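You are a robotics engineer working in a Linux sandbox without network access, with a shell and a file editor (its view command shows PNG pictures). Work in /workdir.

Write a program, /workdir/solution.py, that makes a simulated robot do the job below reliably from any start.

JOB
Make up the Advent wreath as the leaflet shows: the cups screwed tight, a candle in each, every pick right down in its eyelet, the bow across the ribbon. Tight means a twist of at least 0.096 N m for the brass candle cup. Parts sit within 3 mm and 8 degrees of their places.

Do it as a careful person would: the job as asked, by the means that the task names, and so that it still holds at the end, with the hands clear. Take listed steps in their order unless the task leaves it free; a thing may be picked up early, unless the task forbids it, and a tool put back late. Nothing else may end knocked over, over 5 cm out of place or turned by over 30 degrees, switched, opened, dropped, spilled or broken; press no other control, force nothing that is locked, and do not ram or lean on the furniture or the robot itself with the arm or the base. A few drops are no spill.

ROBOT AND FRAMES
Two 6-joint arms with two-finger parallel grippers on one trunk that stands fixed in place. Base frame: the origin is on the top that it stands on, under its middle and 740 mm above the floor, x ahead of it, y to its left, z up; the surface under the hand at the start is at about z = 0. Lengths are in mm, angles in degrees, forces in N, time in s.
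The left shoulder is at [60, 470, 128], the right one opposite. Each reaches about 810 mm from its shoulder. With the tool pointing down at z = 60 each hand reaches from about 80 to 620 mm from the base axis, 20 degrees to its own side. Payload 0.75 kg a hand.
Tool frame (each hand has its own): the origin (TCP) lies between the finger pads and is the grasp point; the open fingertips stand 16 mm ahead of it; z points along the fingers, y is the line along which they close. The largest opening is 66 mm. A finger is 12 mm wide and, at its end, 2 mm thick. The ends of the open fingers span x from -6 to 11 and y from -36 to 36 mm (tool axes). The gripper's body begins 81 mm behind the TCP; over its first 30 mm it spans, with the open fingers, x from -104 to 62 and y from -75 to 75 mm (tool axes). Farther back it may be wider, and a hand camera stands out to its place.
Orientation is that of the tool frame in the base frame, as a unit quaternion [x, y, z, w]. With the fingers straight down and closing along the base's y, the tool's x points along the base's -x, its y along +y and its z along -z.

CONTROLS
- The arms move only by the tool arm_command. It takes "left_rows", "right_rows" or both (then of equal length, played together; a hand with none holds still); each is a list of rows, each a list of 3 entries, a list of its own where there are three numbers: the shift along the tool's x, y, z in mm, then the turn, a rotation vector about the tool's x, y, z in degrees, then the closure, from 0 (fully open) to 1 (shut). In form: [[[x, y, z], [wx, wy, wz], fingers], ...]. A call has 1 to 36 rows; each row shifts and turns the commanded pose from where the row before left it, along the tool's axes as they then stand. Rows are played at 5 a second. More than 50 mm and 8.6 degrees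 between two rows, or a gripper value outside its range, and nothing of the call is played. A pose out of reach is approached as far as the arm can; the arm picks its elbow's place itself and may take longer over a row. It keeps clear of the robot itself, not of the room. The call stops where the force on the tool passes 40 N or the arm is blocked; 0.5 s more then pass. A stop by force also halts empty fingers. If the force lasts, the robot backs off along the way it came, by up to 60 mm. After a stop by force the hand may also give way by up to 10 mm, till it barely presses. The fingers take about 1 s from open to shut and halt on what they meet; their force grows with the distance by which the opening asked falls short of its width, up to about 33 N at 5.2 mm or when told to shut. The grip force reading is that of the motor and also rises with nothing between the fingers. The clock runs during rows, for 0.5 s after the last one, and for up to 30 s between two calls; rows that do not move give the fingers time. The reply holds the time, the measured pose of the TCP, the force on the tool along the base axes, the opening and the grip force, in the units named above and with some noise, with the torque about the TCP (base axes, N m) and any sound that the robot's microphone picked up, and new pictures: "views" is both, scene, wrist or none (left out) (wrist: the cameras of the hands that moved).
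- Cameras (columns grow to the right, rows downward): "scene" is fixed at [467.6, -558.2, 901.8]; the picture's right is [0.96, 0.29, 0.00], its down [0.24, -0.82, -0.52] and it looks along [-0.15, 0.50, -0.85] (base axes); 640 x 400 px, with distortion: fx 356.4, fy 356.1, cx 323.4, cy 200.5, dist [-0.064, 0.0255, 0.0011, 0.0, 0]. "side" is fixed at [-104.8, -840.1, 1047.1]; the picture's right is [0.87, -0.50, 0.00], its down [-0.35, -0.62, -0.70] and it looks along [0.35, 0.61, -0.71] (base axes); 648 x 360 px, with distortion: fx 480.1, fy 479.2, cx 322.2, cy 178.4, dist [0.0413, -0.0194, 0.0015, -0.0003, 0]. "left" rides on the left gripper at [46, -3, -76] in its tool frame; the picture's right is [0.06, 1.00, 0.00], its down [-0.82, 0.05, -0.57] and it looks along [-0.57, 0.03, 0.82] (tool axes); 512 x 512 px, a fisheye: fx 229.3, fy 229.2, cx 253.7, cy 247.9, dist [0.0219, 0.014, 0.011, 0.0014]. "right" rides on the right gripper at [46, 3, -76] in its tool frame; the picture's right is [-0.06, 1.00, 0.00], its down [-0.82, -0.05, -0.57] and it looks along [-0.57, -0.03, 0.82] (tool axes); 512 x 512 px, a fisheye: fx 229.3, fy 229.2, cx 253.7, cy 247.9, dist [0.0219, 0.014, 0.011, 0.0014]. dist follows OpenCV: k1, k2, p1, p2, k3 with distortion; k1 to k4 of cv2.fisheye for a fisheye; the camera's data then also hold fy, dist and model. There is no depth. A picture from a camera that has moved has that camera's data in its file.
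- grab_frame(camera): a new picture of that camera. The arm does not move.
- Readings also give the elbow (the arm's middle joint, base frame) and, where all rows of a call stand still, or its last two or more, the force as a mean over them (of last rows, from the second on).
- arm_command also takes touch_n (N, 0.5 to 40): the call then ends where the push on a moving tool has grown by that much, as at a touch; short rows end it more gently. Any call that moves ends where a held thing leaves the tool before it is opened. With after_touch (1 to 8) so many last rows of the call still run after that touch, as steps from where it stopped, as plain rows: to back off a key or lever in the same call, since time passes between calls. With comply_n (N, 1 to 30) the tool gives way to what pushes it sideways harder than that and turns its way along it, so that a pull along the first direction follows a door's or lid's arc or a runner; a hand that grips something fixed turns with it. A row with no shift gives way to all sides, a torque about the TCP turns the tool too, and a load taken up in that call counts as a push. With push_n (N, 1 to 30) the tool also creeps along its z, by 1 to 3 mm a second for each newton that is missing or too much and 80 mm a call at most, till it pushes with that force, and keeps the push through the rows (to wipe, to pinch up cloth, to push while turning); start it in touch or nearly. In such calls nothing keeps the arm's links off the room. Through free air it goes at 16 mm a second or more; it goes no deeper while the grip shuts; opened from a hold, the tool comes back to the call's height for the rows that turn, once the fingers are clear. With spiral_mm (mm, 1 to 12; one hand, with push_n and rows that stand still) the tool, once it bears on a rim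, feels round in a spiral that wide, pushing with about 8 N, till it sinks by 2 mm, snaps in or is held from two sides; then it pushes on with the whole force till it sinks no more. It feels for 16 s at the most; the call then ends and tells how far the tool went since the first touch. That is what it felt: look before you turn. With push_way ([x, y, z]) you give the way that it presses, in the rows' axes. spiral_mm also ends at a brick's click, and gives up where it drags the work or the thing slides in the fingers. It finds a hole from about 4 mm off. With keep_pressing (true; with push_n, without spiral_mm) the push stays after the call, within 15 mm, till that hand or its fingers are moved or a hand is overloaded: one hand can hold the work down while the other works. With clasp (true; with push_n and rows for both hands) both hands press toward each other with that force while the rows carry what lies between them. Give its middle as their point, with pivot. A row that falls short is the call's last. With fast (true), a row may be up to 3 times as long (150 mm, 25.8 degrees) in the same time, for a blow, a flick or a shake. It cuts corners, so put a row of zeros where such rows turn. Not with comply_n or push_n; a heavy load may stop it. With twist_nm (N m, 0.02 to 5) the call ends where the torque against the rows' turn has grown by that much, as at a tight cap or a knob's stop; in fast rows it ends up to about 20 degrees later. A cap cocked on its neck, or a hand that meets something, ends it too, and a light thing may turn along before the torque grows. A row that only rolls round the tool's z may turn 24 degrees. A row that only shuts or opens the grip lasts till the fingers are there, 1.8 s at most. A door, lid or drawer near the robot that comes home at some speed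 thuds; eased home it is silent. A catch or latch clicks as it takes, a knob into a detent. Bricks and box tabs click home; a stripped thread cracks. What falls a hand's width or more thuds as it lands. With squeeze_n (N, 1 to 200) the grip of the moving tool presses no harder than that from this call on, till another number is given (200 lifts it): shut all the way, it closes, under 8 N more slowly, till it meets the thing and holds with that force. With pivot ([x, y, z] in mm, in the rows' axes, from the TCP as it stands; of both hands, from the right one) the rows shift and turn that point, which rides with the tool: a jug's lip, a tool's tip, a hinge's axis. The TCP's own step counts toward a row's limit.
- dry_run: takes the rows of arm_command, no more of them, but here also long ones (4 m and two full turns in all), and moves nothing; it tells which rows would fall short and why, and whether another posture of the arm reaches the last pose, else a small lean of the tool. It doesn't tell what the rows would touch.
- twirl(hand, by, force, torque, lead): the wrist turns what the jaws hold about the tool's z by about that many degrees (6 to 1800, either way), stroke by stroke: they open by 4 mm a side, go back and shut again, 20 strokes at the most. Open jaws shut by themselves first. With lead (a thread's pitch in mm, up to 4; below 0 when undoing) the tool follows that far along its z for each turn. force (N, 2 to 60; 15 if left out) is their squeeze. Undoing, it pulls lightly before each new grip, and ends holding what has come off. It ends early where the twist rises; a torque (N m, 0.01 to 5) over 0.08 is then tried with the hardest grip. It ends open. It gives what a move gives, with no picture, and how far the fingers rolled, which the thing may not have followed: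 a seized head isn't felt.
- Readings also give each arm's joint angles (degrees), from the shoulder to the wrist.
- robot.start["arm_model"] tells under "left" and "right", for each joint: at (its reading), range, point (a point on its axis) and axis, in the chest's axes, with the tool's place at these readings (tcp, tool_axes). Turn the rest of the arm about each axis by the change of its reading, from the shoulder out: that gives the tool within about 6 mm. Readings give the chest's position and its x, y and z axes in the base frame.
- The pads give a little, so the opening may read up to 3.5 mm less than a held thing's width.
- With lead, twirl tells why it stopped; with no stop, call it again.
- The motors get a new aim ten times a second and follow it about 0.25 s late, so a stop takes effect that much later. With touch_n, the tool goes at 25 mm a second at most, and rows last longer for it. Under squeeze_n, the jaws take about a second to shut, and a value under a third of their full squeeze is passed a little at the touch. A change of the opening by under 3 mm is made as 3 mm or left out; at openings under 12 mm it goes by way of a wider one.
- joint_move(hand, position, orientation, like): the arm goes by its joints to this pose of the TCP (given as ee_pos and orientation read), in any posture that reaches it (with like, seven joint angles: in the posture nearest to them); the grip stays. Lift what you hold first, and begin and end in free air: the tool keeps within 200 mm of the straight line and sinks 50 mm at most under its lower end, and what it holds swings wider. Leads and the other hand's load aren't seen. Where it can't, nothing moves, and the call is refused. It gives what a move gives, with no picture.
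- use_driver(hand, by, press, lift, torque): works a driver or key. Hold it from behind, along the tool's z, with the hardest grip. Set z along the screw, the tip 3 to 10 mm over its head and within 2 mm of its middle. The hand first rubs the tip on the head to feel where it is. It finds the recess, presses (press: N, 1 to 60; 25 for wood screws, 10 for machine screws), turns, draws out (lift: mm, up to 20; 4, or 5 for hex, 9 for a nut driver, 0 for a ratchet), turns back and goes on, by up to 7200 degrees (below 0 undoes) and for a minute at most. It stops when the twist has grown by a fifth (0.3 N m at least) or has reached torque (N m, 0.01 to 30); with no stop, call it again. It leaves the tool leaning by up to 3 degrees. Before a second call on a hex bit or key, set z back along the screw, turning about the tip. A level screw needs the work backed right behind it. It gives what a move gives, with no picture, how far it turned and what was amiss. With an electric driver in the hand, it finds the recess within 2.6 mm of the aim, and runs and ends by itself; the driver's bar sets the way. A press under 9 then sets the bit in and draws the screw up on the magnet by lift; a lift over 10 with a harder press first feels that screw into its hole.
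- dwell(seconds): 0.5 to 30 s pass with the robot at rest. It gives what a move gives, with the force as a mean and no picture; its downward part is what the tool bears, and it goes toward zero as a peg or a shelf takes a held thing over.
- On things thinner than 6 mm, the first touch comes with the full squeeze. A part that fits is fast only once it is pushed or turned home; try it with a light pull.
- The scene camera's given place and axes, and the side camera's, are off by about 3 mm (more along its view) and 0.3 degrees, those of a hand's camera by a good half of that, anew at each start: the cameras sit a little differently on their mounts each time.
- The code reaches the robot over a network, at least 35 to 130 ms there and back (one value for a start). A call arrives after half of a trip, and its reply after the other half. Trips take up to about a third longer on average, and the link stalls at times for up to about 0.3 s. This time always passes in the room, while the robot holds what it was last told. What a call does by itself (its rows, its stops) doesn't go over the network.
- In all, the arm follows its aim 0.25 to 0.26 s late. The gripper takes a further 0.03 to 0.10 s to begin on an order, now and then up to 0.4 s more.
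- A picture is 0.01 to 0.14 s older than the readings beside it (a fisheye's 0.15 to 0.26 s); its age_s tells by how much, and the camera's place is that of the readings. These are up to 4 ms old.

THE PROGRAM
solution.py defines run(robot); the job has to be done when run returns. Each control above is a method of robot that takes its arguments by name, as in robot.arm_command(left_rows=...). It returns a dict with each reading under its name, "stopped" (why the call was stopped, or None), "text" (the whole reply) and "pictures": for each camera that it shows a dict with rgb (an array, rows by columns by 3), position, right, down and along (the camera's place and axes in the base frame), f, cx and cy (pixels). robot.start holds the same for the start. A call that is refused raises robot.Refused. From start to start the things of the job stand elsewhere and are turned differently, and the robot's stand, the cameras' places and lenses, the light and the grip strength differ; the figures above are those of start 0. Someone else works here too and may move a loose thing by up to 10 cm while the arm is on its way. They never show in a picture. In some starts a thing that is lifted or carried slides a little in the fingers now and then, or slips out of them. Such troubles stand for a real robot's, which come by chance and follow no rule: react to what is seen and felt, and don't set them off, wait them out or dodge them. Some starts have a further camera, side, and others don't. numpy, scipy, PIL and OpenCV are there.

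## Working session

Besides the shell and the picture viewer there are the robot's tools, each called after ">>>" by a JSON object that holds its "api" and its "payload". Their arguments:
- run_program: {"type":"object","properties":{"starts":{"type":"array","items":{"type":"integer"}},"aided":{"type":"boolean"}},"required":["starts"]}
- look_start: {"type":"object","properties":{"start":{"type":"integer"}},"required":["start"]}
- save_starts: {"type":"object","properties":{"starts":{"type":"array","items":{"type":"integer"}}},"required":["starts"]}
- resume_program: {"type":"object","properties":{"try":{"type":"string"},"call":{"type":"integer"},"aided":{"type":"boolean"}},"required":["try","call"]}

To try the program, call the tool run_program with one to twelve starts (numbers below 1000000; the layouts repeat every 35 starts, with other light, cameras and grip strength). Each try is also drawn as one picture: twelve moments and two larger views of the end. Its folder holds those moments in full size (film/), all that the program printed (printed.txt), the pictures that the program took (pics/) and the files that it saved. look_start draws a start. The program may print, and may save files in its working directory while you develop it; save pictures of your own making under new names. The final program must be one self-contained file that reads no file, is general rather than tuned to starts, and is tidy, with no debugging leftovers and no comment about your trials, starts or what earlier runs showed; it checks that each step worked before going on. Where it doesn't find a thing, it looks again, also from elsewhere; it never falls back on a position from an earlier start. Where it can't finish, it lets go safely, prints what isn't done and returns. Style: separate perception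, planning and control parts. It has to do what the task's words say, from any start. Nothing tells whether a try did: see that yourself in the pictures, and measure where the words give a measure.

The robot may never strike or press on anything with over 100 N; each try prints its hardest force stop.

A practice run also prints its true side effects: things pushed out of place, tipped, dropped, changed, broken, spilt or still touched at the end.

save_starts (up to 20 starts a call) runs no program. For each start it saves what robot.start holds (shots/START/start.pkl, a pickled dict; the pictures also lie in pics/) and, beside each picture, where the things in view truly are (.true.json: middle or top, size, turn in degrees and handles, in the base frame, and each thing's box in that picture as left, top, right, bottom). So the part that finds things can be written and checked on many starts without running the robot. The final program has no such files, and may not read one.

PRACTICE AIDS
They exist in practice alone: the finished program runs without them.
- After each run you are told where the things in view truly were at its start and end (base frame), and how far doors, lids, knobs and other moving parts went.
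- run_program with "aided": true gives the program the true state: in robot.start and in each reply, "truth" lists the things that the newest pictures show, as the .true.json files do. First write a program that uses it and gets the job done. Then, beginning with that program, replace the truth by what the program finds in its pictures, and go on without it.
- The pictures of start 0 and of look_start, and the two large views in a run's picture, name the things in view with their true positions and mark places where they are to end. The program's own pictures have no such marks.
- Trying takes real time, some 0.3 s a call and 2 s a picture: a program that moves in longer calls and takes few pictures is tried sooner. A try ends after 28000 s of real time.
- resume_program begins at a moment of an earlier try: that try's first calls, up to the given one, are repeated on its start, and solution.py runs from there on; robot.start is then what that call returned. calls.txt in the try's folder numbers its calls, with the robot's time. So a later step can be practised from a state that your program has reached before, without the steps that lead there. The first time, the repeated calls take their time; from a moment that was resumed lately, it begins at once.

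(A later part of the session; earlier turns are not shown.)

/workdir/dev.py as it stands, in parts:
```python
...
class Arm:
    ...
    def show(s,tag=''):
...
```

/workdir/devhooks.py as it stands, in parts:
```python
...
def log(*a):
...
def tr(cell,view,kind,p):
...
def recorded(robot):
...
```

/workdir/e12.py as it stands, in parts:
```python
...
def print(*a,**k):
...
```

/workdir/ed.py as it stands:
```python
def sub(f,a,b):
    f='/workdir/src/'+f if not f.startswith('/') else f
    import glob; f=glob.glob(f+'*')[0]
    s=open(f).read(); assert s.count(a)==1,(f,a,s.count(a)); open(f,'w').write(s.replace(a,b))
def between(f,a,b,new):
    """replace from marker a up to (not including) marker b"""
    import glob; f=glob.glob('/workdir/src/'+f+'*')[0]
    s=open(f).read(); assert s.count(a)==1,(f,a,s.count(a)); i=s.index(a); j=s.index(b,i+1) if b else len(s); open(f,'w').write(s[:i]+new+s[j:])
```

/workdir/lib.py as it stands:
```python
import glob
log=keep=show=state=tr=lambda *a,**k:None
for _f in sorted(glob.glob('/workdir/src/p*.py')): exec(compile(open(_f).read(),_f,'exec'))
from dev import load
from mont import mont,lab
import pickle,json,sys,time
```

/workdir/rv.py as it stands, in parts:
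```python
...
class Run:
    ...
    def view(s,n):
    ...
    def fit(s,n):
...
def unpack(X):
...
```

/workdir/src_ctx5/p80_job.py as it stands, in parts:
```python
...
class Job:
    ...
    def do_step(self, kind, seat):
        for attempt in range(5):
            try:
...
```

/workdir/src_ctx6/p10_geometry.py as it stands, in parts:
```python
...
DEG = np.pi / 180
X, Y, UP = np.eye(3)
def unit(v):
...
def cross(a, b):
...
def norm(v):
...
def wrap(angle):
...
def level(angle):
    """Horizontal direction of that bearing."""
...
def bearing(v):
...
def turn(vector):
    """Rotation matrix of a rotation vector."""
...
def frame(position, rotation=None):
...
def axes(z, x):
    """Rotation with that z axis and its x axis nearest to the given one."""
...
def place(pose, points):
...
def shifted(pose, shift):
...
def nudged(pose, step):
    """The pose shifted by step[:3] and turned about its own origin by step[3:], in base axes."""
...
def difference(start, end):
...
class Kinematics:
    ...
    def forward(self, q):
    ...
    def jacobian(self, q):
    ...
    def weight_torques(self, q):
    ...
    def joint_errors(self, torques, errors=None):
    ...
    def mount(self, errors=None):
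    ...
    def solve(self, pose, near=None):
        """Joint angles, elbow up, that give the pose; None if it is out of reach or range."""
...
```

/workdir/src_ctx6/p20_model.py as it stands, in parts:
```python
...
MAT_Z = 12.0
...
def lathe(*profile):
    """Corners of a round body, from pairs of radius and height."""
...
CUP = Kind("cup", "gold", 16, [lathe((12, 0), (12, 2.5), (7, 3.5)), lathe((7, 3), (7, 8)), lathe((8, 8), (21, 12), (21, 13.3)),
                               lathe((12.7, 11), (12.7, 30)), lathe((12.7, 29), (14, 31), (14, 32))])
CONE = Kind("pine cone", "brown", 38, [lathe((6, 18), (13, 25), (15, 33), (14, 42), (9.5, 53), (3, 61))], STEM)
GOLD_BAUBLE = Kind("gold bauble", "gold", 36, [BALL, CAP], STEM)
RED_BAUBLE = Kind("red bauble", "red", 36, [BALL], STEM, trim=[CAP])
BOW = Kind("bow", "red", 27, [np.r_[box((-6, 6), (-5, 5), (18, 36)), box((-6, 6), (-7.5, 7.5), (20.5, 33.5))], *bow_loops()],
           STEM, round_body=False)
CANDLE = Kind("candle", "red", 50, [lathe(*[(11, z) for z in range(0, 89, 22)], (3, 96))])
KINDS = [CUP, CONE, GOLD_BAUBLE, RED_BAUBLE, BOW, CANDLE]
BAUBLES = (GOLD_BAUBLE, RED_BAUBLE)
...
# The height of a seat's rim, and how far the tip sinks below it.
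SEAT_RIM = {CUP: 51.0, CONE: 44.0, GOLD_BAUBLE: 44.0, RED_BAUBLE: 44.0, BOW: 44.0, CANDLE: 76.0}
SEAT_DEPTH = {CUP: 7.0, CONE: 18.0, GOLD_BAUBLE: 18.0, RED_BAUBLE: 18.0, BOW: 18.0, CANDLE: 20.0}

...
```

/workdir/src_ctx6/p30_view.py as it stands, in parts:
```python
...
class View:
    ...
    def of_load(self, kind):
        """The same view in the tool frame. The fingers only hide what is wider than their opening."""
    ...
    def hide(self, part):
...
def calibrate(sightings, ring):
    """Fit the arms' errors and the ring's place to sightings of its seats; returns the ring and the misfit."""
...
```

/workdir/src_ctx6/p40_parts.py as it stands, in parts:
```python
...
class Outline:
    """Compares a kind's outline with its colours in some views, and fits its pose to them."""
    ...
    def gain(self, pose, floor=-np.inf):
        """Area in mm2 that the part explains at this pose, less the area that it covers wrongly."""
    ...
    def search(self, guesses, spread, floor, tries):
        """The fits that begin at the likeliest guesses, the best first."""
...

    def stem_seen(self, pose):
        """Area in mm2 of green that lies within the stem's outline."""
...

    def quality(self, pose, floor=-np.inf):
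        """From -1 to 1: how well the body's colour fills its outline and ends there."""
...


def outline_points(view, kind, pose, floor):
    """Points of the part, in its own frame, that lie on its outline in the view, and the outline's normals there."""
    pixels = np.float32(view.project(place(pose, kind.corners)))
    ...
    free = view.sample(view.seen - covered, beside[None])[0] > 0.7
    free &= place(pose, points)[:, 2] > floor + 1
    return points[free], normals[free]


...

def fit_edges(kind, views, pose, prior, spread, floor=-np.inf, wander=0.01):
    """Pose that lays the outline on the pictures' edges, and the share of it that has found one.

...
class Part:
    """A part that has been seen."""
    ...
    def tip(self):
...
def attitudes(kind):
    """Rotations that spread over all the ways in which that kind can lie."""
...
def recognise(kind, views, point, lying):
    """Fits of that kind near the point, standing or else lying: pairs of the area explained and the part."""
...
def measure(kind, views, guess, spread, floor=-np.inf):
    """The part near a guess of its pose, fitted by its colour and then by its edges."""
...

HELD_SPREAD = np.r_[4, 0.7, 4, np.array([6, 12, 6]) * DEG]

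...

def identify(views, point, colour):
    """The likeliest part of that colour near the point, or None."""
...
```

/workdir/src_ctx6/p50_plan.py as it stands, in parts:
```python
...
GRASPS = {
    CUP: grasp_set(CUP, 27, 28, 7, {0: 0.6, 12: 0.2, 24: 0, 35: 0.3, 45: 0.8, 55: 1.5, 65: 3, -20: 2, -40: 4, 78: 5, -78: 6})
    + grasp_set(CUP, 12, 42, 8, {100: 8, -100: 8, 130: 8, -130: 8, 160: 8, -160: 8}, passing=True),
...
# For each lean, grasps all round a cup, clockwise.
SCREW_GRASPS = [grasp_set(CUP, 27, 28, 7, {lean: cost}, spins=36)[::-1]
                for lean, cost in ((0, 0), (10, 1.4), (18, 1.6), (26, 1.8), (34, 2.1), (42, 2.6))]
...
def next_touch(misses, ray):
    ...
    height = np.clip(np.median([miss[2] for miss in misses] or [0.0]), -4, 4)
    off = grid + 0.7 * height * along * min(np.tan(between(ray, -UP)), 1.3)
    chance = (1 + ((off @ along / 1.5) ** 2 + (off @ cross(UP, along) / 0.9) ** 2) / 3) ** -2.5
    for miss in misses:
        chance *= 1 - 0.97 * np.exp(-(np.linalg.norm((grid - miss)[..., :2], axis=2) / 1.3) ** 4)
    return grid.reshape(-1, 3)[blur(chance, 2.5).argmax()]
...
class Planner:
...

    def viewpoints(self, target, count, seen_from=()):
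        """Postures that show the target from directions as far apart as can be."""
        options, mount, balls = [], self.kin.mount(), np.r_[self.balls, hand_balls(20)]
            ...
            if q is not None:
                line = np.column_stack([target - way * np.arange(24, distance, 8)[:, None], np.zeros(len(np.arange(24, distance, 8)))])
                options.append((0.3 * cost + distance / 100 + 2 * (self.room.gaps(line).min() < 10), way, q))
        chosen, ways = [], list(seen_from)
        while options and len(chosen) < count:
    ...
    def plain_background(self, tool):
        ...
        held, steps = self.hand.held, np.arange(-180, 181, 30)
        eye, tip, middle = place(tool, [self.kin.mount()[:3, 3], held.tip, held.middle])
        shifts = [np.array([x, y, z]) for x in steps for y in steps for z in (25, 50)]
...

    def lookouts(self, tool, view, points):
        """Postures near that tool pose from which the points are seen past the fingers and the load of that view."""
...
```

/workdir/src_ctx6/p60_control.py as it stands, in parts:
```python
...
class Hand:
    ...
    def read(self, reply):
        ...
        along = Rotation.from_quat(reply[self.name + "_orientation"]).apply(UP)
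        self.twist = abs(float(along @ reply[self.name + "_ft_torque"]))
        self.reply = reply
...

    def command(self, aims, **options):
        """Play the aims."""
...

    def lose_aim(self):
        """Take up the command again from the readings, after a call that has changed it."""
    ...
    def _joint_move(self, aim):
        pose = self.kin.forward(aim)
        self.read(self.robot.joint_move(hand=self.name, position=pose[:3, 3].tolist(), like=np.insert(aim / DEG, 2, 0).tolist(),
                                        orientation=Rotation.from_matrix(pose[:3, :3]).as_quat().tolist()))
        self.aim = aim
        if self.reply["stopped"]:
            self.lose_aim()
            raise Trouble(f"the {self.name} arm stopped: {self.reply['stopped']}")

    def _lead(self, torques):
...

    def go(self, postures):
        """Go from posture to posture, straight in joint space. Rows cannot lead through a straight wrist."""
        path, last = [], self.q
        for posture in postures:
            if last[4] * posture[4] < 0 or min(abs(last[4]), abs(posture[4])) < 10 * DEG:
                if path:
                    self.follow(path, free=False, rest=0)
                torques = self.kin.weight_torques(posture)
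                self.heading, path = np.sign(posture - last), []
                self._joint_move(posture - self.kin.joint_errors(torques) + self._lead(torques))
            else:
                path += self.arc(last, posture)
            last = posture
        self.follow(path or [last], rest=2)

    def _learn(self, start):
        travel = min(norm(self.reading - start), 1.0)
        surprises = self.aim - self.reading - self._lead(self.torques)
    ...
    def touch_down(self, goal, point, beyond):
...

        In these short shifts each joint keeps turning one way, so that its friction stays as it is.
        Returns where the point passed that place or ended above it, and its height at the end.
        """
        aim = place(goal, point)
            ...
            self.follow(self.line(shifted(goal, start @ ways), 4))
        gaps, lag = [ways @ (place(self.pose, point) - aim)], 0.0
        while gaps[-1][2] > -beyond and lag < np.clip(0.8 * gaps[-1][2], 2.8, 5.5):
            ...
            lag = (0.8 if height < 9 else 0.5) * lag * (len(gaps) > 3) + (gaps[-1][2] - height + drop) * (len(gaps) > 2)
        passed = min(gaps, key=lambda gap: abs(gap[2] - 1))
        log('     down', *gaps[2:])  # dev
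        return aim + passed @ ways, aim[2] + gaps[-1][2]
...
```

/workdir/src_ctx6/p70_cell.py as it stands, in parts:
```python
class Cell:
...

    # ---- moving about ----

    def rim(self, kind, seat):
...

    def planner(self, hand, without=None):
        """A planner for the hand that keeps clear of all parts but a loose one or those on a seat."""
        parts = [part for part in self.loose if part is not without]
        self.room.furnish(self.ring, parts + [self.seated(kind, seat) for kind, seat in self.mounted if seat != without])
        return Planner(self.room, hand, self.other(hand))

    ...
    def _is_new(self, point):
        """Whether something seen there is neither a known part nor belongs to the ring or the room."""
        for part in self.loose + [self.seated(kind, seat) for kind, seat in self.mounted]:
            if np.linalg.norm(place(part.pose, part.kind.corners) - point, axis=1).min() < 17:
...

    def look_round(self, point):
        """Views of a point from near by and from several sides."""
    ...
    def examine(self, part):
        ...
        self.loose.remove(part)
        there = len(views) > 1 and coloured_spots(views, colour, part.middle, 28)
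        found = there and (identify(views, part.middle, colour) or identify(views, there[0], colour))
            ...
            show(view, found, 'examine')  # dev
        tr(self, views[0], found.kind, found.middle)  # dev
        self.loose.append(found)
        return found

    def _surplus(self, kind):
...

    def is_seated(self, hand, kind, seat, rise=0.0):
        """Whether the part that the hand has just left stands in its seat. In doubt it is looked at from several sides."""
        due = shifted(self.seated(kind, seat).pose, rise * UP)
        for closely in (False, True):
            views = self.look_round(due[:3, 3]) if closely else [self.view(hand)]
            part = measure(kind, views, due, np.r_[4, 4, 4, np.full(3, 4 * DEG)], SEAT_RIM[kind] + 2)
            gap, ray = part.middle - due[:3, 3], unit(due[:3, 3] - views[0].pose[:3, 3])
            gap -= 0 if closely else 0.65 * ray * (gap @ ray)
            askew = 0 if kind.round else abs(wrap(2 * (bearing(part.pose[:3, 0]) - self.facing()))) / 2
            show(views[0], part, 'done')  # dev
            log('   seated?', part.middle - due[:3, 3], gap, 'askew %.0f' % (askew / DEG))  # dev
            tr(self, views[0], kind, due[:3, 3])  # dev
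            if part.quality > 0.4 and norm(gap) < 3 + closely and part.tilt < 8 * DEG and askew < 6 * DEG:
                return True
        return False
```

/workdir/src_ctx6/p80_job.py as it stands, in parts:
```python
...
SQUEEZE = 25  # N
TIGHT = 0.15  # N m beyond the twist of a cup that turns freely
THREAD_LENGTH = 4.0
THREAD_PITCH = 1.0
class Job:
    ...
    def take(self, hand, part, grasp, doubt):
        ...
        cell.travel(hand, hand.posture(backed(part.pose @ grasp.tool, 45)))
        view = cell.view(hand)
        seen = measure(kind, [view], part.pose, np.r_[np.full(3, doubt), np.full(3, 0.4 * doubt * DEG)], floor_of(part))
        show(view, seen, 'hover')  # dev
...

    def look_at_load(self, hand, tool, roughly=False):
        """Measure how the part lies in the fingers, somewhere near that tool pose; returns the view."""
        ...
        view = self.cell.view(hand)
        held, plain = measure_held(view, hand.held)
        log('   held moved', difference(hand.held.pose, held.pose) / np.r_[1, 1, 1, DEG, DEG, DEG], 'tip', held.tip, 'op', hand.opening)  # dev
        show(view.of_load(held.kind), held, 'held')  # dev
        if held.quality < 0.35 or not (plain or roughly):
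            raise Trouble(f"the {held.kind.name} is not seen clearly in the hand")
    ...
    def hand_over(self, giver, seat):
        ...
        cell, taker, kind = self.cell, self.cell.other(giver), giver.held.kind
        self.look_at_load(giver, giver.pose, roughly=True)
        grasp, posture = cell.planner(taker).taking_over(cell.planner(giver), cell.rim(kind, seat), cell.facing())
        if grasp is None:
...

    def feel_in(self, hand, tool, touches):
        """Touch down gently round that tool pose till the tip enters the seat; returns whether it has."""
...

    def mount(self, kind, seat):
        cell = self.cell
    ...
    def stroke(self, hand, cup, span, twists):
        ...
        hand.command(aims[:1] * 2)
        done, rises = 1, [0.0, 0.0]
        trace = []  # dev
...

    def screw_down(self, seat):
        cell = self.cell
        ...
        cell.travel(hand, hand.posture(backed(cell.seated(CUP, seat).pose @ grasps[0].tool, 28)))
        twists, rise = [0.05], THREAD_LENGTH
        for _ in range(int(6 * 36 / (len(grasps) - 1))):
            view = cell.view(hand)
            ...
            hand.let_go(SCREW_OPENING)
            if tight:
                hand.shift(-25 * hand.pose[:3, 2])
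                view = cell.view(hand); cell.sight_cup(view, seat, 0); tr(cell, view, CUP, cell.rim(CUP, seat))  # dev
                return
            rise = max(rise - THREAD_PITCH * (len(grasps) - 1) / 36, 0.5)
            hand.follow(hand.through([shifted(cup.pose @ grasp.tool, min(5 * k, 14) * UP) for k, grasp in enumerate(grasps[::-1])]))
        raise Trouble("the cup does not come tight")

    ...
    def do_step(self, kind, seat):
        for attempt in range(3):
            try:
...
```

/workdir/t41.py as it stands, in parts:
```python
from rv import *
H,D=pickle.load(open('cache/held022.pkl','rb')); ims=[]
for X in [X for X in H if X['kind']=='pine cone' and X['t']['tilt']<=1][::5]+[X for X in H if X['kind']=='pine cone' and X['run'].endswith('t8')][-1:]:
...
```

View /workdir/v/a.png

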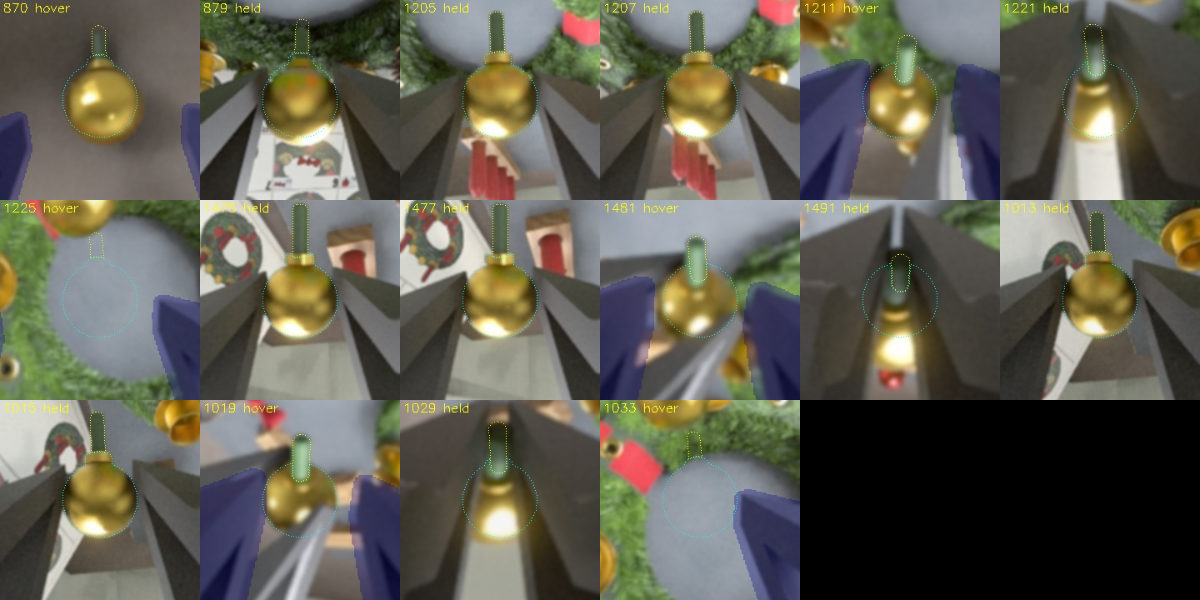

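```bash
cd /workdir && python - <<'E'
from ed import *
# ---- model
sub('p20','lathe((6, 18), (13, 25), (15, 33), (14, 42), (9.5, 53), (3, 61))','lathe((6, 18), (11.5, 25), (14.3, 34), (13.5, 43), (8.5, 54), (2, 62))')
sub('p20','range(0, 89, 22)], (3, 96))','range(0, 91, 18)], (3, 98))')
sub('p20','CONE: 44.0, GOLD_BAUBLE: 44.0, RED_BAUBLE: 44.0, BOW: 44.0, CANDLE: 76.0}','CONE: 42.5, GOLD_BAUBLE: 42.5, RED_BAUBLE: 42.5, BOW: 42.5, CANDLE: 75.5}')
sub('p20','CONE: 18.0, GOLD_BAUBLE: 18.0, RED_BAUBLE: 18.0, BOW: 18.0, CANDLE: 20.0}','CONE: 16.5, GOLD_BAUBLE: 16.5, RED_BAUBLE: 16.5, BOW: 16.5, CANDLE: 18.5}')
# ---- held part
sub('p40','def outline_points(view, kind, pose, floor):','def outline_points(view, kind, pose, floor, stem_only):')
sub('p40','''    free &= place(pose, points)[:, 2] > floor + 1
''','''    free &= (place(pose, points)[:, 2] > floor + 1) & (points[:, 2] < (kind.tip[2] + 17 if stem_only else np.inf))
''')
sub('p40','floor=-np.inf, wander=0.01):','floor=-np.inf, wander=0.01, stem_only=False):')
sub('p40','outline_points(view, kind, pose, floor)\n','outline_points(view, kind, pose, floor, stem_only)\n')
between('p40','HELD_SPREAD =','def identify','''# How far a part may have moved in the fingers, along and about the tool's axes.
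GRIPPED = np.r_[0.4, 0.35, 0.4, np.array([3, 0.6, 3]) * DEG]
SWIVELLED = np.r_[0.15, 0.15, 0.15, np.array([2, 10, 2]) * DEG]
SLIPPED = np.r_[4, 0.7, 4, np.array([6, 12, 6]) * DEG]


def measure_held(view, held, spread):
    """The part between the fingers, in the tool frame. Its quality is the share of its outline that lies on edges.

    One view tells little of distance and lean, so the part is taken to be within the spread if its edges allow.
    """
    views, kind = [view.of_load(held.kind)], held.kind
    swivels = kind.round and kind.has_stem

    def fitted(guess, prior, spread):
        pose, share = fit_edges(kind, views, guess, prior, spread, stem_only=kind is CONE)
        if kind in BAUBLES:
            share = min(share, fit_edges(kind, views, pose, pose, 0.1 * GRIPPED, stem_only=True)[1])
        return Part(kind, pose, share)

    spread = spread if swivels else GRIPPED * (1, 1, 1, 0.04, 1, 0.04)
    guesses = [nudged(held.pose, np.r_[0, 0, 0, Y * angle * DEG]) for angle in (0, -7, 7, -14, 14)]
    near = max((fitted(guess, held.pose, spread) for guess in guesses), key=lambda part: part.quality)
    outline = Outline(kind, views, held.middle, 1.0, 12)
    slid = max((outline.fit(guess, held.pose, SLIPPED) for guess in guesses), key=outline.gain)
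    turned = outline.search([frame(slid[:3, 3], attitude) for attitude in attitudes(kind)], 2 * SLIPPED, -np.inf, 3)[0]
    options = [(near, 0), (fitted(slid, slid, 0.3 * SLIPPED), 0.15), (fitted(turned, turned, 0.3 * SLIPPED), 0.2)]
    measure_held.options = options  # dev
    return max(options, key=lambda option: option[0].quality - option[1])[0]


''')
E
cat > t40.py <<'E'
from rv import *
H,_=pickle.load(open('cache/held022.pkl','rb')); o={}; seq=[]; rng=np.random.default_rng(0)
for X in H[int(sys.argv[1])::2]:
    if X['opening']<10: continue
    v,p=unpack(X); n=measure_held(v,p,GRIPPED if X['first'] else SWIVELLED); O=measure_held.options
    T=Part(p.kind,X['tool']@n.pose).tilt/DEG; k=[a[0] for a in O].index(n)
    o.setdefault(X['kind'],[]).append([a[0].quality for a in O]+[abs(T-X['t']['tilt'])])
    if k or n.quality<.45 or abs(T-X['t']['tilt'])>3: seq.append('%s:%d %s T%d/%.0f k%d %s'%(X['run'][9:],X['n'],X['kind'][:4],X['t']['tilt'],T,k,' '.join('%.2f'%a[0].quality for a in O)))
np.set_printoptions(precision=2)
for k,v in o.items(): print(k,len(v),np.mean(v,0),np.min(v,0)[:1])
print(*seq[:14],sep='\n')
E
(python t40.py 0 > /tmp/a & python t40.py 1 > /tmp/b; wait; cat /tmp/a /tmp/b) 2>&1 | head -42
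```

```text
cup 23 [0.53 0.55 0.53 0.8 ] [0.43]
pine cone 15 [0.69 0.69 0.61 3.75] [0.1]
gold bauble 15 [0.45 0.43 0.4  1.46] [0.31]
red bauble 10 [0.5  0.53 0.42 0.4 ] [0.36]
candle 18 [ 0.38  0.44  0.44 18.93] [0.14]
bow 5 [0.61 0.62 0.55 1.73] [0.53]
0:1045 pine T1/4 k1 0.42 0.66 0.63
0:1244 pine T5/1 k0 0.78 0.68 0.66
0:1394 gold T4/4 k0 0.41 0.37 0.36
0:1609 cand T3/3 k1 0.15 0.46 0.45
0:1763 cand T10/11 k1 0.22 0.39 0.40
0:1786 cand T11/167 k0 0.36 0.35 0.35
0:1858 cand T175/1 k0 0.14 0.28 0.30
1:915 pine T1/4 k1 0.54 0.75 0.69
12:454 cup T6/8 k1 0.43 0.61 0.60
12:643 cup T5/1 k0 0.48 0.50 0.49
12:1006 pine T1/3 k1 0.56 0.71 0.64
12:1313 red  T4/4 k0 0.41 0.48 0.21
14:441 cup T14/13 k1 0.48 0.69 0.58
16:1255 bow T4/1 k0 0.53 0.55 0.53
cup 24 [ 0.53  0.55  0.51 13.41] [0.41]
pine cone 13 [0.75 0.7  0.68 1.63] [0.43]
gold bauble 20 [0.43 0.41 0.39 0.8 ] [0.23]
red bauble 8 [0.5  0.51 0.48 0.37] [0.39]
bow 5 [0.58 0.6  0.55 1.93] [0.51]
candle 18 [ 0.43  0.45  0.45 17.39] [0.19]
0:1211 pine T23/29 k0 0.66 0.15 0.57
0:1445 red  T1/1 k0 0.43 0.45 0.45
0:1652 cand T1/1 k0 0.36 0.37 0.37
0:1784 cand T9/138 k0 0.19 0.20 0.19
0:1800 cand T179/2 k0 0.32 0.29 0.39
1:493 cup T6/0 k0 0.51 0.56 0.57
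1:1336 cand T1/1 k0 0.44 0.51 0.44
12:601 cup T1/1 k0 0.45 0.54 0.40
12:1050 pine T1/5 k1 0.43 0.64 0.56
12:1269 gold T1/2 k0 0.34 0.30 0.31
14:401 cup T1/13 k0 0.50 0.49 0.40
16:1217 bow T6/2 k0 0.53 0.52 0.50
16:1341 cand T1/2 k0 0.44 0.44 0.44
2:402 cup T0/154 k0 0.41 0.36 0.35
```

```bash
cd /workdir && python - <<'E'
from ed import *
sub('p40',"share = min(share, fit_edges(kind, views, pose, pose, 0.1 * GRIPPED, stem_only=True)[1])","share = np.sqrt(share * fit_edges(kind, views, pose, pose, 0.1 * GRIPPED, stem_only=True)[1])")
sub('p40',"def measure_held(view, held, spread):","def measure_held(view, held, touched):")
sub('p40',"""One view tells little of distance and lean, so the part is taken to be within the spread if its edges allow.
""","""One view tells little of distance and lean, so the part is taken to be where it was if its edges allow.
    A pick whose tip has touched something may have swivelled.
""")
sub('p40',"    swivels = kind.round and kind.has_stem\n","")
sub('p40',"    spread = spread if swivels else GRIPPED * (1, 1, 1, 0.04, 1, 0.04)\n","""    if kind in BAUBLES:
        spread = np.maximum(GRIPPED, SWIVELLED)
    elif kind is CONE:
        spread = SWIVELLED if touched else GRIPPED * (1.8, 1, 1.8, 25, 1.5, 25)
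    else:
        spread = GRIPPED
""")
sub('p40',"np.array([3, 0.6, 3]) * DEG]","np.array([0.12, 0.6, 0.12]) * DEG]")
sub('p40',"0.3 * SLIPPED), 0.15), (fitted(turned, turned, 0.3 * SLIPPED), 0.2)]","0.3 * SLIPPED), doubt), (fitted(turned, turned, 0.3 * SLIPPED), doubt + 0.05)]")
sub('p40',"    options = [(near, 0)","    doubt = 0.22 if kind is CONE else 0.1\n    options = [(near, 0)")
between('p40','    def stem_seen','    def quality','')

# ---- planning
sub('p50','CUP: grasp_set(CUP, 27, 28, 7, {0','CUP: grasp_set(CUP, 29, 28, 8, {0')
sub('p50','[grasp_set(CUP, 27, 28, 7, {lean','[grasp_set(CUP, 28.5, 28, 7, {lean')
sub('p50',"off = grid + 0.7 * height * along * min(np.tan(between(ray, -UP)), 1.3)","off = grid + (0.6 * height - 0.3) * along * min(np.tan(between(ray, -UP)), 1.3)")
sub('p50',"((off @ along / 1.5) ** 2 + (off @ cross(UP, along) / 0.9) ** 2)","((off @ along / 1.3) ** 2 + (off @ cross(UP, along) / 0.9) ** 2)")
sub('p50',"1 - 0.97 * np.exp(-(np.linalg.norm((grid - miss)[..., :2], axis=2) / 1.3) ** 4)","1 - 0.9 * np.exp(-(np.linalg.norm((grid - miss)[..., :2], axis=2) / 1.15) ** 4)")
between('p50',"                line = np.column_stack([target - way","        chosen, ways","""                line = np.pad(target - way * np.arange(24, distance, 6)[:, None], ((0, 0), (0, 1)))
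                options.append((0.3 * cost + distance / 100 + 0.4 * max(0.0, 16 - self.room.gaps(line).min()), way, q))
""")
sub('p50',"def viewpoints(self, target, count, seen_from=()):","def viewpoints(self, target, count):")
sub('p50',"[], list(seen_from)","[], []")
between('p50',"        eye, tip, middle = place(tool","    def lookouts","""        shifts = sorted((np.array([x, y, z]) for x in steps for y in steps for z in (25, 50)), key=norm)
        steep = frame(tool[:3, 3] + 25 * UP, axes(-UP, self.kin.shoulder - tool[:3, 3]))
        for start, shift in itertools.product((tool, steep), shifts):
            eye, tip, middle = place(shifted(start, shift), [self.kin.mount()[:3, 3], held.tip, held.middle])
            behind = np.concatenate([point + unit(point - eye) * np.arange(0, length, 10)[:, None] for point, length in ((middle, 150), (tip, 220))])
            aloft = behind[behind[:, 2] > MAT_Z + 2]
            if behind[-1, 2] < 0 and np.all(self.room.layers[self.room.cells(aloft)][:, 5] < aloft[:, 2]):
                _, q = self.judge([shifted(start, shift)], self.balls, least=14)
                if q is not None:
                    return q
        return self.hand.q

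""")

# ---- control
sub('p60',"self.twist = abs(float(along @ reply[self.name + \"_ft_torque\"]))","self.twist = -float(along @ reply[self.name + \"_ft_torque\"])")
between('p60',"        gaps, lag = [ways","        passed = min(gaps","""        gaps, forces = [ways @ (place(self.pose, point) - aim)], []
        while gaps[-1][2] > -beyond and len(gaps) < 40:
            out, aside, height = gaps[-1]
            drop = 1.5 if -3 < height < 4 else 2.5 if abs(height) < 8 else 4.0
            mending = (np.clip(-0.7 * out, -0.3 * drop, 0.3 * drop), min(-0.7 * aside, 0)) if height > 0.5 else (0, 0)
            self.command([self.aim + np.linalg.solve(self.kin.jacobian(self.aim), np.r_[(*mending, -drop) @ ways, 0, 0, 0])])
            gaps.append(ways @ (place(self.pose, point) - aim))
            forces.append(self.force[2])
            push = forces[-1] - np.mean(forces[:-1][:5] or forces)
            if push > (2.3 if -4 < gaps[-1][2] < 4 else 3.5) + max(height - gaps[-1][2] - 0.4, 0) * 2:
                break
""")
sub('p60',"""        In these short shifts each joint keeps turning one way, so that its friction stays as it is.
""","""        In these short shifts each joint keeps turning one way, so that its friction stays as it is
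        and a small rise of the force shows.
""")
sub('p60',"passed = min(gaps, key=lambda gap: abs(gap[2] - 1))","passed = next(gap for gap in gaps if gap[2] < max(gaps[-1][2], -0.5) + 1)")
sub('p60',"log('     down', *gaps[2:])","log('     down', *gaps[1:])")
between('p60',"        pose = self.kin.forward(aim)\n        self.read(self.robot.joint_move","        self.aim = aim\n","""        pose = self.kin.forward(aim)
        self._call(self.robot.joint_move, hand=self.name, position=pose[:3, 3].tolist(), like=np.insert(aim / DEG, 2, 0).tolist(),
                   orientation=Rotation.from_matrix(pose[:3, :3]).as_quat().tolist())
""")
sub('p60',"""        self.aim = aim
        if self.reply["stopped"]:
            self.lose_aim()
            raise Trouble(f"the {self.name} arm stopped: {self.reply['stopped']}")
""","        self.aim = aim\n")
between('p60',"    def command(","    def lose_aim",'''    def _call(self, control, **arguments):
        try:
            self.read(control(**arguments))
        except self.robot.Refused as refusal:
            raise Trouble(f"the {self.name} arm refuses to move: {refusal}") from refusal
        if self.reply["stopped"]:
            self.lose_aim()
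            raise Trouble(f"the {self.name} arm {self.reply['stopped']}")

    def command(self, aims, **options):
        """Play the aims."""
        rows = self._rows(aims)
        for first in range(0, len(rows), 36):
            batch = rows[first:first + 36]
            self._call(self.robot.arm_command, **{self.name + "_rows": [row for _, row in batch]}, **options)
            self.aim = batch[-1][0]

''')
between('p60',"    def go(self","    def _learn",'''    def go(self, postures):
        """Go from posture to posture, straight in joint space. Rows cannot lead through a straight wrist."""
        path, last = [], self.q
        whole = [q for start, end in itertools.pairwise([last, *postures]) for q in self.arc(start, end)]
        for q in [q for q in whole[:-1] if abs(q[4]) > 10 * DEG] + whole[-1:]:
            if last[4] * q[4] < 0 or min(abs(last[4]), abs(q[4])) < 10 * DEG:
                if path:
                    self.follow(path, free=False, rest=0)
                torques = self.kin.weight_torques(q)
                self.heading, path = np.sign(q - last), []
                self._joint_move(q - self.kin.joint_errors(torques) + self._lead(torques))
            else:
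                path.append(q)
            last = q
        self.follow(path or [last], rest=2)

''')
E
(python t40.py 0 > /tmp/a & python t40.py 1 > /tmp/b; wait; cat /tmp/a /tmp/b) 2>&1 | grep -v "cand T" | head -32; grep -n -B1 -A3 "self.axes\b\|self.axes =" src/p10_geometry.py | head -14
```

```text
Traceback (most recent call last):
  File "/workdir/t40.py", line 5, in <module>
    v,p=unpack(X); n=measure_held(v,p,GRIPPED if X['first'] else SWIVELLED); O=measure_held.options
                     ~~~~~~~~~~~~^^^^^^^^^^^^^^^^^^^^^^^^^^^^^^^^^^^^^^^^^^
  File "/workdir/src/p40_parts.py", line 268, in measure_held
    spread = SWIVELLED if touched else GRIPPED * (1.8, 1, 1.8, 25, 1.5, 25)
                          ^^^^^^^
ValueError: The truth value of an array with more than one element is ambiguous. Use a.any() or a.all()
Traceback (most recent call last):
  File "/workdir/t40.py", line 5, in <module>
    v,p=unpack(X); n=measure_held(v,p,GRIPPED if X['first'] else SWIVELLED); O=measure_held.options
                     ~~~~~~~~~~~~^^^^^^^^^^^^^^^^^^^^^^^^^^^^^^^^^^^^^^^^^^
  File "/workdir/src/p40_parts.py", line 268, in measure_held
    spread = SWIVELLED if touched else GRIPPED * (1.8, 1, 1.8, 25, 1.5, 25)
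                          ^^^^^^^
ValueError: The truth value of an array with more than one element is ambiguous. Use a.any() or a.all()
134-        self.points = place(chest, model["point"])[self.JOINTS]
135:        self.axes = unit(model["axis"])[self.JOINTS]
136-        self.tool = chest @ frame(model["tcp"], Rotation.from_matrix(np.transpose(model["tool_axes"])).as_matrix())
137-        self.shoulder = self.points[1]
138-        picture = start["pictures"][name]
--
148-        for j, angle in enumerate(q - self.home):
149:            joint_axes[j], joint_points[j] = rotation @ self.axes[j], rotation @ self.points[j] + shift
150:            rotation = rotation @ turn(self.axes[j] * angle)
151-            shift = joint_points[j] - rotation @ self.points[j]
152-        return frame(shift, rotation) @ self.tool, joint_axes, joint_points
153-
--
190-                rise - np.arccos((b * b + d * d - a * a) / (2 * b * d)) - np.arctan2(fore[2], fore @ outward)]
```

```bash
cd /workdir && python - <<'E'
from ed import *
sub('p50',"def viewpoints(self, target, count):","def viewpoints(self, target, count, surroundings):")
sub('p50','"""Postures that show the target from directions as far apart as can be."""','"""Postures that show the target, past its surroundings, from directions as far apart as can be."""')
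sub('p50',"16 - self.room.gaps(line).min()","16 - surroundings.gaps(line).min()")
# ---- cell
sub('p70','''    def planner(self, hand, without=None):
        """A planner for the hand that keeps clear of all parts but a loose one or those on a seat."""
        parts = [part for part in self.loose if part is not without]
        self.room.furnish(self.ring, parts + [self.seated(kind, seat) for kind, seat in self.mounted if seat != without])
''','''    def parts(self, without=None):
        """All known parts, but for a loose one or those on a seat."""
        loose = [part for part in self.loose if part is not without]
        return loose + [self.seated(kind, seat) for kind, seat in self.mounted if seat != without]

    def planner(self, hand, without=None):
        self.room.furnish(self.ring, self.parts(without))
''')
sub('p70',"for part in self.loose + [self.seated(kind, seat) for kind, seat in self.mounted]:","for part in self.parts():")
sub('p70','''    # ---- moving about ----
''','''    def view_of(self, hand, point):
        """A view in which the parts in front of the point count as hiding it."""
        view = self.view(hand)
        for part in self.parts():
            if norm(part.middle - view.pose[:3, 3]) < norm(point - view.pose[:3, 3]) - 28:
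                view.hide(part)
        return view

    # ---- moving about ----
''')
between('p70',"    def look_round","        there = len(views)",'''    def look_round(self, point, without):
        """Views from near by and from several sides, of the loose part or the seat at that point."""
        hand = self.nearest_hands(point)[0]
        self.park(self.other(hand))
        hand.grip(Hand.OPEN)
        surroundings = copy.copy(self.planner(hand, without).room)
        postures, views = self.planner(hand).viewpoints(point, 3, surroundings), []
        while postures:
            postures.sort(key=lambda q: -norm(q - hand.q))
            self.travel(hand, postures.pop())
            views.append(self.view_of(hand, point))
        return views

    def examine(self, part):
        """Look closely at a loose part; returns what it turns out to be, or None."""
        views, colour = self.look_round(part.middle, part), part.kind.colour
        self.loose.remove(part)
''')
sub('p70',"""        tr(self, views[0], found.kind, found.middle)  # dev
""","""        tr(self, views[0], found.kind, found.middle)  # dev
        if found.quality < 0.42:
            return None
""")
between('p70',"    def is_seated",None,'''    def is_seated(self, hand, kind, seat, rise=0.0):
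        """Whether the part that the hand has just left stands in its seat.

        It is looked at from several sides if there is doubt, or if it would look much the same lying.
        """
        due, floor = shifted(self.seated(kind, seat).pose, rise * UP), SEAT_RIM[kind] + 2
        for closely in (True,) if kind.round and kind.has_stem else (False, True):
            views = self.look_round(due[:3, 3], seat) if closely else [self.view_of(hand, due[:3, 3])]
            part = measure(kind, views, due, np.r_[4, 4, 4, np.full(3, 4 * DEG)], floor)
            gap, ray = part.middle - due[:3, 3], unit(due[:3, 3] - views[0].pose[:3, 3])
            gap -= 0 if closely else 0.65 * ray * (gap @ ray)
            askew = 0 if kind.round else abs(wrap(2 * (bearing(part.pose[:3, 0]) - self.facing()))) / 2
            for view in views:  # dev
                show(view, part, 'done')  # dev
            log('   seated?', part.middle - due[:3, 3], gap, 'askew %.0f' % (askew / DEG), closely and lying_advantage(part, views, floor))  # dev
            tr(self, views[0], kind, due[:3, 3])  # dev
            if part.quality > 0.4 and norm(gap) < 3 + 2.5 * closely and part.tilt < 10 * DEG and askew < 6 * DEG:
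                return not closely or lying_advantage(part, views, floor) < 1.12
        return False
''')
sub('p40',"def identify(",'''def lying_advantage(part, views, floor):
    """How many times as much of the views a part would explain if it lay there instead of standing."""
    lying = [gain for gain, other in recognise(part.kind, views, part.middle, True) if other.tilt > 40 * DEG]
    return max(lying + [0]) * len(views) / max(Outline(part.kind, views, part.middle, 2.0).gain(part.pose, floor), 1)


def identify(''')
# ---- job
sub('p80',"TIGHT = 0.15  # N m beyond the twist of a cup that turns freely","TIGHT = 0.12  # N m beyond the twist of a cup that turns freely; the leaflet asks for 0.096")
sub('p80',"THREAD_LENGTH = 4.0","THREAD_LENGTH = 3.5")
sub('p80',"""        view = cell.view(hand)
        seen = measure""","""        view = cell.view_of(hand, part.middle)
        seen = measure""")
sub('p80',"def look_at_load(self, hand, tool, roughly=False):","def look_at_load(self, hand, tool, touched=False):")
sub('p80',"held, plain = measure_held(view, hand.held)","held = measure_held(view, hand.held, touched)")
sub('p80',"'op', hand.opening)  # dev\n        show(view.of_load","'op', hand.opening, *['%.2f' % o[0].quality for o in measure_held.options])  # dev\n        show(view.of_load")
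sub('p80',"if held.quality < 0.35 or not (plain or roughly):","if held.quality < 0.25:")
sub('p80',"        self.look_at_load(giver, giver.pose, roughly=True)\n","        if giver.opening > 10:  # The fingers hide a pick that they hold by its stem.\n            self.look_at_load(giver, giver.pose)\n")
between('p80',"    def feel_in","    def mount",'''    def feel_in(self, hand, tool, misses):
        """Touch down gently a few times round that tool pose, noting the misses; returns whether the tip has entered."""
        kind, tip = hand.held.kind, hand.held.tip
        rim, opening, dragged = place(tool, tip), hand.opening, 0.0
        ray = rim - (tool @ hand.kin.mount())[:3, 3]
        # A cup sinks only a little onto its stud, so the stud's top is felt first.
        inside = -np.inf if kind is CUP else -7
        for touch in range(-(kind is CUP), 3):
            offset = next_touch(misses[-9:], ray) if touch >= 0 else 5.5 * cross(UP, level(bearing(ray)))
            passed, height = hand.touch_down(shifted(tool, offset), tip, SEAT_DEPTH[kind] + 6)
            miss = np.r_[passed[:2], height] - rim
            log('   poke', touch, np.array([level(bearing(ray)), cross(UP, level(bearing(ray))), UP]) @ miss, 'end', (hand.load.tip - passed)[:2], hand.force, hand.opening)  # dev
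            self.cell.robot.grab_frame(camera=hand.name); tr(self.cell, self.cell.robot, kind, rim)  # dev
            if miss[2] < inside:
                return True
            misses.append(miss)
            inside = max(inside, miss[2] - 2.7) if kind is CUP else inside
            dragged += kind.has_stem * (hand.load.tip - passed) @ level(bearing(ray))
            hand.shift(12 * UP, 4, free=False)
            if abs(hand.opening - opening) > 0.5 or abs(dragged) > 1:
                break
        return False

    def insert(self, hand, seat):
        """Put the held part into its seat, passing it to the other hand if need be; returns the hand that did."""
        cell, kind, misses = self.cell, hand.held.kind, []
        for _ in range(12):
            tool = self.seating(hand, seat)
            if tool is not None:
                view = self.look_at_load(hand, tool, touched=bool(misses))
                tool = self.seating(hand, seat)
            if tool is None:
                hand, misses = self.hand_over(hand, seat), []
                continue
            facing = cell.facing()
            rim = self.sight(hand, seat, tool, view)
            rotation = turn(UP * (0 if kind.round else cell.facing() - facing)) @ tool[:3, :3]
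            if self.feel_in(hand, frame(rim - rotation @ hand.held.tip, rotation), misses):
                break
        else:
            raise Trouble(f"the {kind.name} does not go into its seat")
        for _ in range(0 if kind is CUP else 4):
            before = hand.load.tip[2]
            hand.press(3)
            log('   press', hand.load.tip - rim, hand.force, hand.opening)  # dev
            if before - 1 < hand.load.tip[2] < rim[2] - SEAT_DEPTH[kind] + 2:
                break
        hand.let_go(hand.opening + 16)
        hand.shift(-45 * hand.pose[:3, 2])
        return hand

''')
between('p80',"        done, rises = 1","    def screw_down",'''        done, rises, opening = 1, [0.0] * 5, hand.opening
        while done < len(aims) and hand.opening > opening - 1:
            count = 1 if max(rises[-2:]) > TIGHT / 2.3 else 3
            hand.command(aims[done:done + count])
            done += count
            rises.append(hand.twist - np.clip(np.median(twists), 0.01, 0.07))
            twists.append(hand.twist)
            if np.mean(rises[-5:]) > TIGHT or np.mean(rises[-3:]) > 1.35 * TIGHT:
                log('   twist', 5 * done, np.round(np.array(rises[-9:]) * 100), hand.force, hand.opening)  # dev
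                return True
        log('   twist', 5 * done, np.round(np.array(rises[5:]) * 100), hand.force, hand.opening)  # dev
        return False

''')
sub('p80',"twists, rise = [0.05], THREAD_LENGTH","twists, rise, was_tight = [0.05] * 7, THREAD_LENGTH, False")
sub('p80',"            if tight:\n","            if tight and (was_tight or rise < 1.3):\n")
sub('p80',"""            rise = max(rise - THREAD_PITCH * (len(grasps) - 1) / 36, 0.5)
            hand.follow(hand.through([shifted(cup.pose @ grasp.tool, min(5 * k, 14) * UP) for k, grasp in enumerate(grasps[::-1])]))
""","""            rise, was_tight = max(rise - THREAD_PITCH * (len(grasps) - 1) / 36, 0.5), tight
            reached = np.argmin([norm(difference(cup.pose @ grasp.tool, hand.pose)[3:]) for grasp in grasps])
            back = [*grasps[reached::-1], *grasps[:1] * max(3 - reached, 0)]
            hand.follow(hand.through([shifted(cup.pose @ grasp.tool, min(5 * k, 14) * UP) for k, grasp in enumerate(back)]))
""")
sub('p80',"for _ in range(int(6 * 36 / (len(grasps) - 1))):","for _ in range(int(6 * 36 / (len(grasps) - 1)) + 2):")
sub('p80',"for attempt in range(3):","for attempt in range(5):")
open('src/p80_job.py','a').write('''
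    def clear_away(self):
        """Take both hands back, empty."""
        for hand in sorted(self.cell.hands, key=lambda hand: bool(hand.held)):
            try:
                self.put_down(hand)
                self.cell.park(hand)
            except Trouble as trouble:
                print(f"Setback: {trouble}.")

    def do_all(self):
        self.cell.calibrate()
        self.cell.survey()
        while self.to_do:
            log('=====', self.to_do[0][0].name, self.to_do[0][1])  # dev
            self.do_step(*self.to_do[0])
            self.to_do.pop(0)


def run(robot):
    robot = recorded(robot)  # dev
    job = Job(robot)
    try:
        job.do_all()
    except Trouble as trouble:
        print(f"Giving up: {trouble}.")
    if job.cell.room:
        job.clear_away()
    print("Not done: " + ", ".join(kind.name for kind, _ in job.to_do) + "." if job.to_do else "The wreath is made up.")
''')
E
cat > e13.py <<'E'
_print=print
def print(*a,**k):
    if k or not str(a[0]).startswith('Setback'): _print(*a,**k)
_run=run
def run(robot):
    try: _run(robot)
    except Exception as e: log('EXC',traceback.format_exc()[-900:]); print('CRASH',repr(e)[:200])
E
sed -i "s/measure_held(v,p,GRIPPED if X\['first'\] else SWIVELLED)/measure_held(v,p,not X['first'])/" t40.py
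(python t40.py 0 > /tmp/a & python t40.py 1 > /tmp/b; wait; cat /tmp/a /tmp/b) 2>&1 | grep -v "cand T\|cup T" | head -24; cat sim.py simall.sh | cut -c1-220
```

```text
cup 23 [0.53 0.55 0.53 0.85] [0.43]
pine cone 15 [0.75 0.69 0.61 3.26] [0.1]
gold bauble 15 [0.55 0.54 0.51 0.76] [0.36]
red bauble 10 [0.63 0.63 0.52 0.44] [0.54]
candle 18 [ 0.38  0.44  0.44 18.41] [0.14]
bow 5 [0.61 0.62 0.55 1.73] [0.53]
0:1244 pine T5/1 k0 0.78 0.68 0.66
16:1255 bow T4/1 k0 0.53 0.55 0.53
2:662 pine T4/7 k0 0.74 0.64 0.56
2:940 gold T8/8 k1 0.53 0.64 0.55
cup 24 [ 0.53  0.55  0.51 13.65] [0.41]
pine cone 13 [0.79 0.7  0.68 1.36] [0.65]
gold bauble 20 [0.53 0.52 0.5  0.93] [0.25]
red bauble 8 [0.62 0.62 0.6  0.33] [0.55]
bow 5 [0.58 0.6  0.55 1.93] [0.51]
candle 18 [ 0.43  0.45  0.45 17.39] [0.19]
0:1211 pine T23/29 k0 0.66 0.15 0.57
12:1269 gold T1/2 k0 0.43 0.42 0.42
16:1217 bow T6/2 k0 0.53 0.52 0.50
2:699 pine T5/8 k0 0.83 0.74 0.71
# offline check of planning with ideal motion and perception: sim.py starts [lying]
import lib
from lib import *
import traceback
np.set_printoptions(precision=0,suppress=True,linewidth=200)
NM={'bra':CUP,'pin':CONE,'gol':GOLD_BAUBLE,'red':RED_BAUBLE,'sti':BOW,'adv':CANDLE}
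HALF={CUP:16,CONE:31,GOLD_BAUBLE:25.5,RED_BAUBLE:25.5,BOW:18,CANDLE:50}
REST={CUP:(54,108,180,0),CONE:(88,68),GOLD_BAUBLE:(70,),RED_BAUBLE:(70,),BOW:(34,54,90,180),CANDLE:(90,)}
Hand.DEAD_BAND=Hand.DEAD_BAND*1e-3; Hand.DEAD_BAND_PER_LOAD=Hand.DEAD_BAND*0; Hand.STIFFNESS=Hand.STIFFNESS*1e6
S=dict(t=0,turn=0,notes=[],flips=0)
def setq(h,a): h.aim=h.reading=np.array(a); h.torques=h.kin.weight_torques(h.reading)
def command(h,aims,**o):
    rows=h._rows(aims); S['t']+=.6+.2*len(rows); a=h.pose; setq(h,rows[-1][0])
    if h.closure==1 and not h.held: S['turn']+=norm(difference(a,h.pose)[3:]); h.twist=.3 if S['turn']>19 else .05
    if h.closure<1: h.opening=66*(1-h.closure)
Hand.command=command; Hand._learn=lambda *a:0
def jm(h,a): S['flips']+=norm(a-h.aim)>.1; S['t']+=3; setq(h,a)
Hand._joint_move=jm
Hand.look=lambda h:(command(h,[h.aim]),h.robot.start['pictures'][h.name])[1]
def close(job,h,g,k): h.closure=1; h.opening=g.width-1; S['t']+=2
Job.close=close
lib.measure=lambda k,v,g,*a:Part(k,g); lib.measure_held=lambda v,h:(h,True)
def examine(c,p): assert len(c.look_round(p.middle))==3; return p
Cell.examine=examine; Cell.sight_seat=lambda c,v,k,s:c.rim(k,s); Cell.sight_cup=lambda c,v,s,r:Part(CUP,shifted(c.seated(CUP,s).pose,r*UP))
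Cell.survey=lambda c:0; Cell.locate_ring=lambda c,h:0
def feel(job,h,tool,n): h.touch_down(tool,h.held.tip,SEAT_DEPTH[h.held.kind]-3); S['turn']=0; S['t']+=10; return True
Job.feel_in=feel
def log(*a):
    if a[0] in('grasp','screw','handover to','TROUBLE'):
        t=' '.join('%.0f'%x if isinstance(x,float) else str(x) for x in a)
        if VERB or a[0] in('handover to','TROUBLE') or a[0]=='screw' and a[5]<90 or a[0]=='grasp' and float(a[2][5:])>9: S['notes'].append(S['step']+' '+t)
lib.log=log; lib.print=lambda *a:0
class R: pass
def world(s,lying,seed=0):
    rng=np.random.default_rng(s+100*seed); r=R(); r.start=pickle.load(open(f'shots/{s}/start.pkl','rb')); job=Job(r); c=job.cell; A={}
    for f in glob.glob(f'/workdir/shots/{s}/pics/*.true.json'):
        for t in json.load(open(f))['things']: A[(t['name'],tuple(t['centre']))]=t
    t=[t for t in A.values() if t['name']=='fir ring'][0]; c.ring=np.r_[t['centre'][:2],(t['yaw']-90)*DEG]; c.room=Room(c.ring,[h.kin.shoulder for h in c.hands]); laid=set()
    for t in sorted(A.values(),key=lambda t:t['foot_top_z'][0]):
        if t['name']=='fir ring': continue
        k=NM[t['name'][:3]]; p=np.array(t['centre']); tilt=t['tilt']; yaw=t['yaw']*DEG; near=np.hypot(c.room.x-p[0],c.room.y-p[1]); g=0 if t['foot_top_z'][0]<6 else 12
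        if k is CANDLE or k is not CUP and t['foot_top_z'][0]>13: c.room.ground[near<30]=32; g=t['foot_top_z'][0]
        elif g==0: c.room.ground[near<70]=0
        if lying and k not in laid:
            laid.add(k); tilt=rng.choice(REST[k]); yaw=rng.uniform(0,7); g=12
            for _ in range(999):
                p=np.r_[rng.uniform(170,470),rng.uniform(0,330)*np.sign(p[1]),30]
                if min(norm((p-o['centre'])[:2])-(110 if o['name']=='fir ring' else 0) for o in A.values())>65+30*(k is CANDLE) and all(norm(p-o.middle)>90 for o in c.loose): break
        if tilt>9: yaw=rng.uniform(0,7)
        Rm=turn(UP*yaw)@turn((X if abs(tilt-34)>3 else Y)*tilt*DEG); pose=frame(p+Rm[:,2]*(-k.tip[2]-HALF[k]),Rm); pose[2,3]+=g-place(pose,k.corners)[:,2].min(); c.loose.append(Part(k,pose))
    for h in c.hands: setq(h,h.rest_posture)
    return job
VERB=0
_route=Planner.route
def route(p,goal):
    try: return _route(p,goal)
    except Trouble:
        f=[x.name for x in traceback.extract_stack()[-4:-1]]
        S['notes'].append(f"{f} {p.hand.q/DEG} {p.hand.pose[:3,3]} {[round(p.clearance(q)) for q in [p.hand.q]+p._raised(p.hand.q)]} -> {goal/DEG} {p.kin.forward(goal)[:3,3]} {[round(p.clearance(q)) for q in [goal]+p._ra
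Planner.route=route
if __name__=='__main__':
    VERB='v' in sys.argv
    for s in eval(sys.argv[1]):
        S.update(t=0,notes=[],flips=0); t0=time.time(); job=world(s,'lying' in sys.argv); ok='ok'
        for k,seat in job.to_do:
            S['step']=k.name[:4]+str(seat)
            try: job.do_step(k,seat)
            except Trouble as e:
                ok='FAIL'
                for h in job.cell.hands: h.held=None; h.grip(66); setq(h,h.rest_posture)
        print(s,ok,'sim %.0f cpu %.0f flips %d'%(S['t'],time.time()-t0,S['flips']),*['\n    '+n for n in dict.fromkeys(S['notes'])],flush=True)
(timeout 570 python sim.py "range(0,18)" $1 > v/s1.txt 2>&1 &  timeout 570 python sim.py "range(18,35)" $1 > v/s2.txt 2>&1; wait); cat v/s1.txt v/s2.txt | cut -c1-230
```

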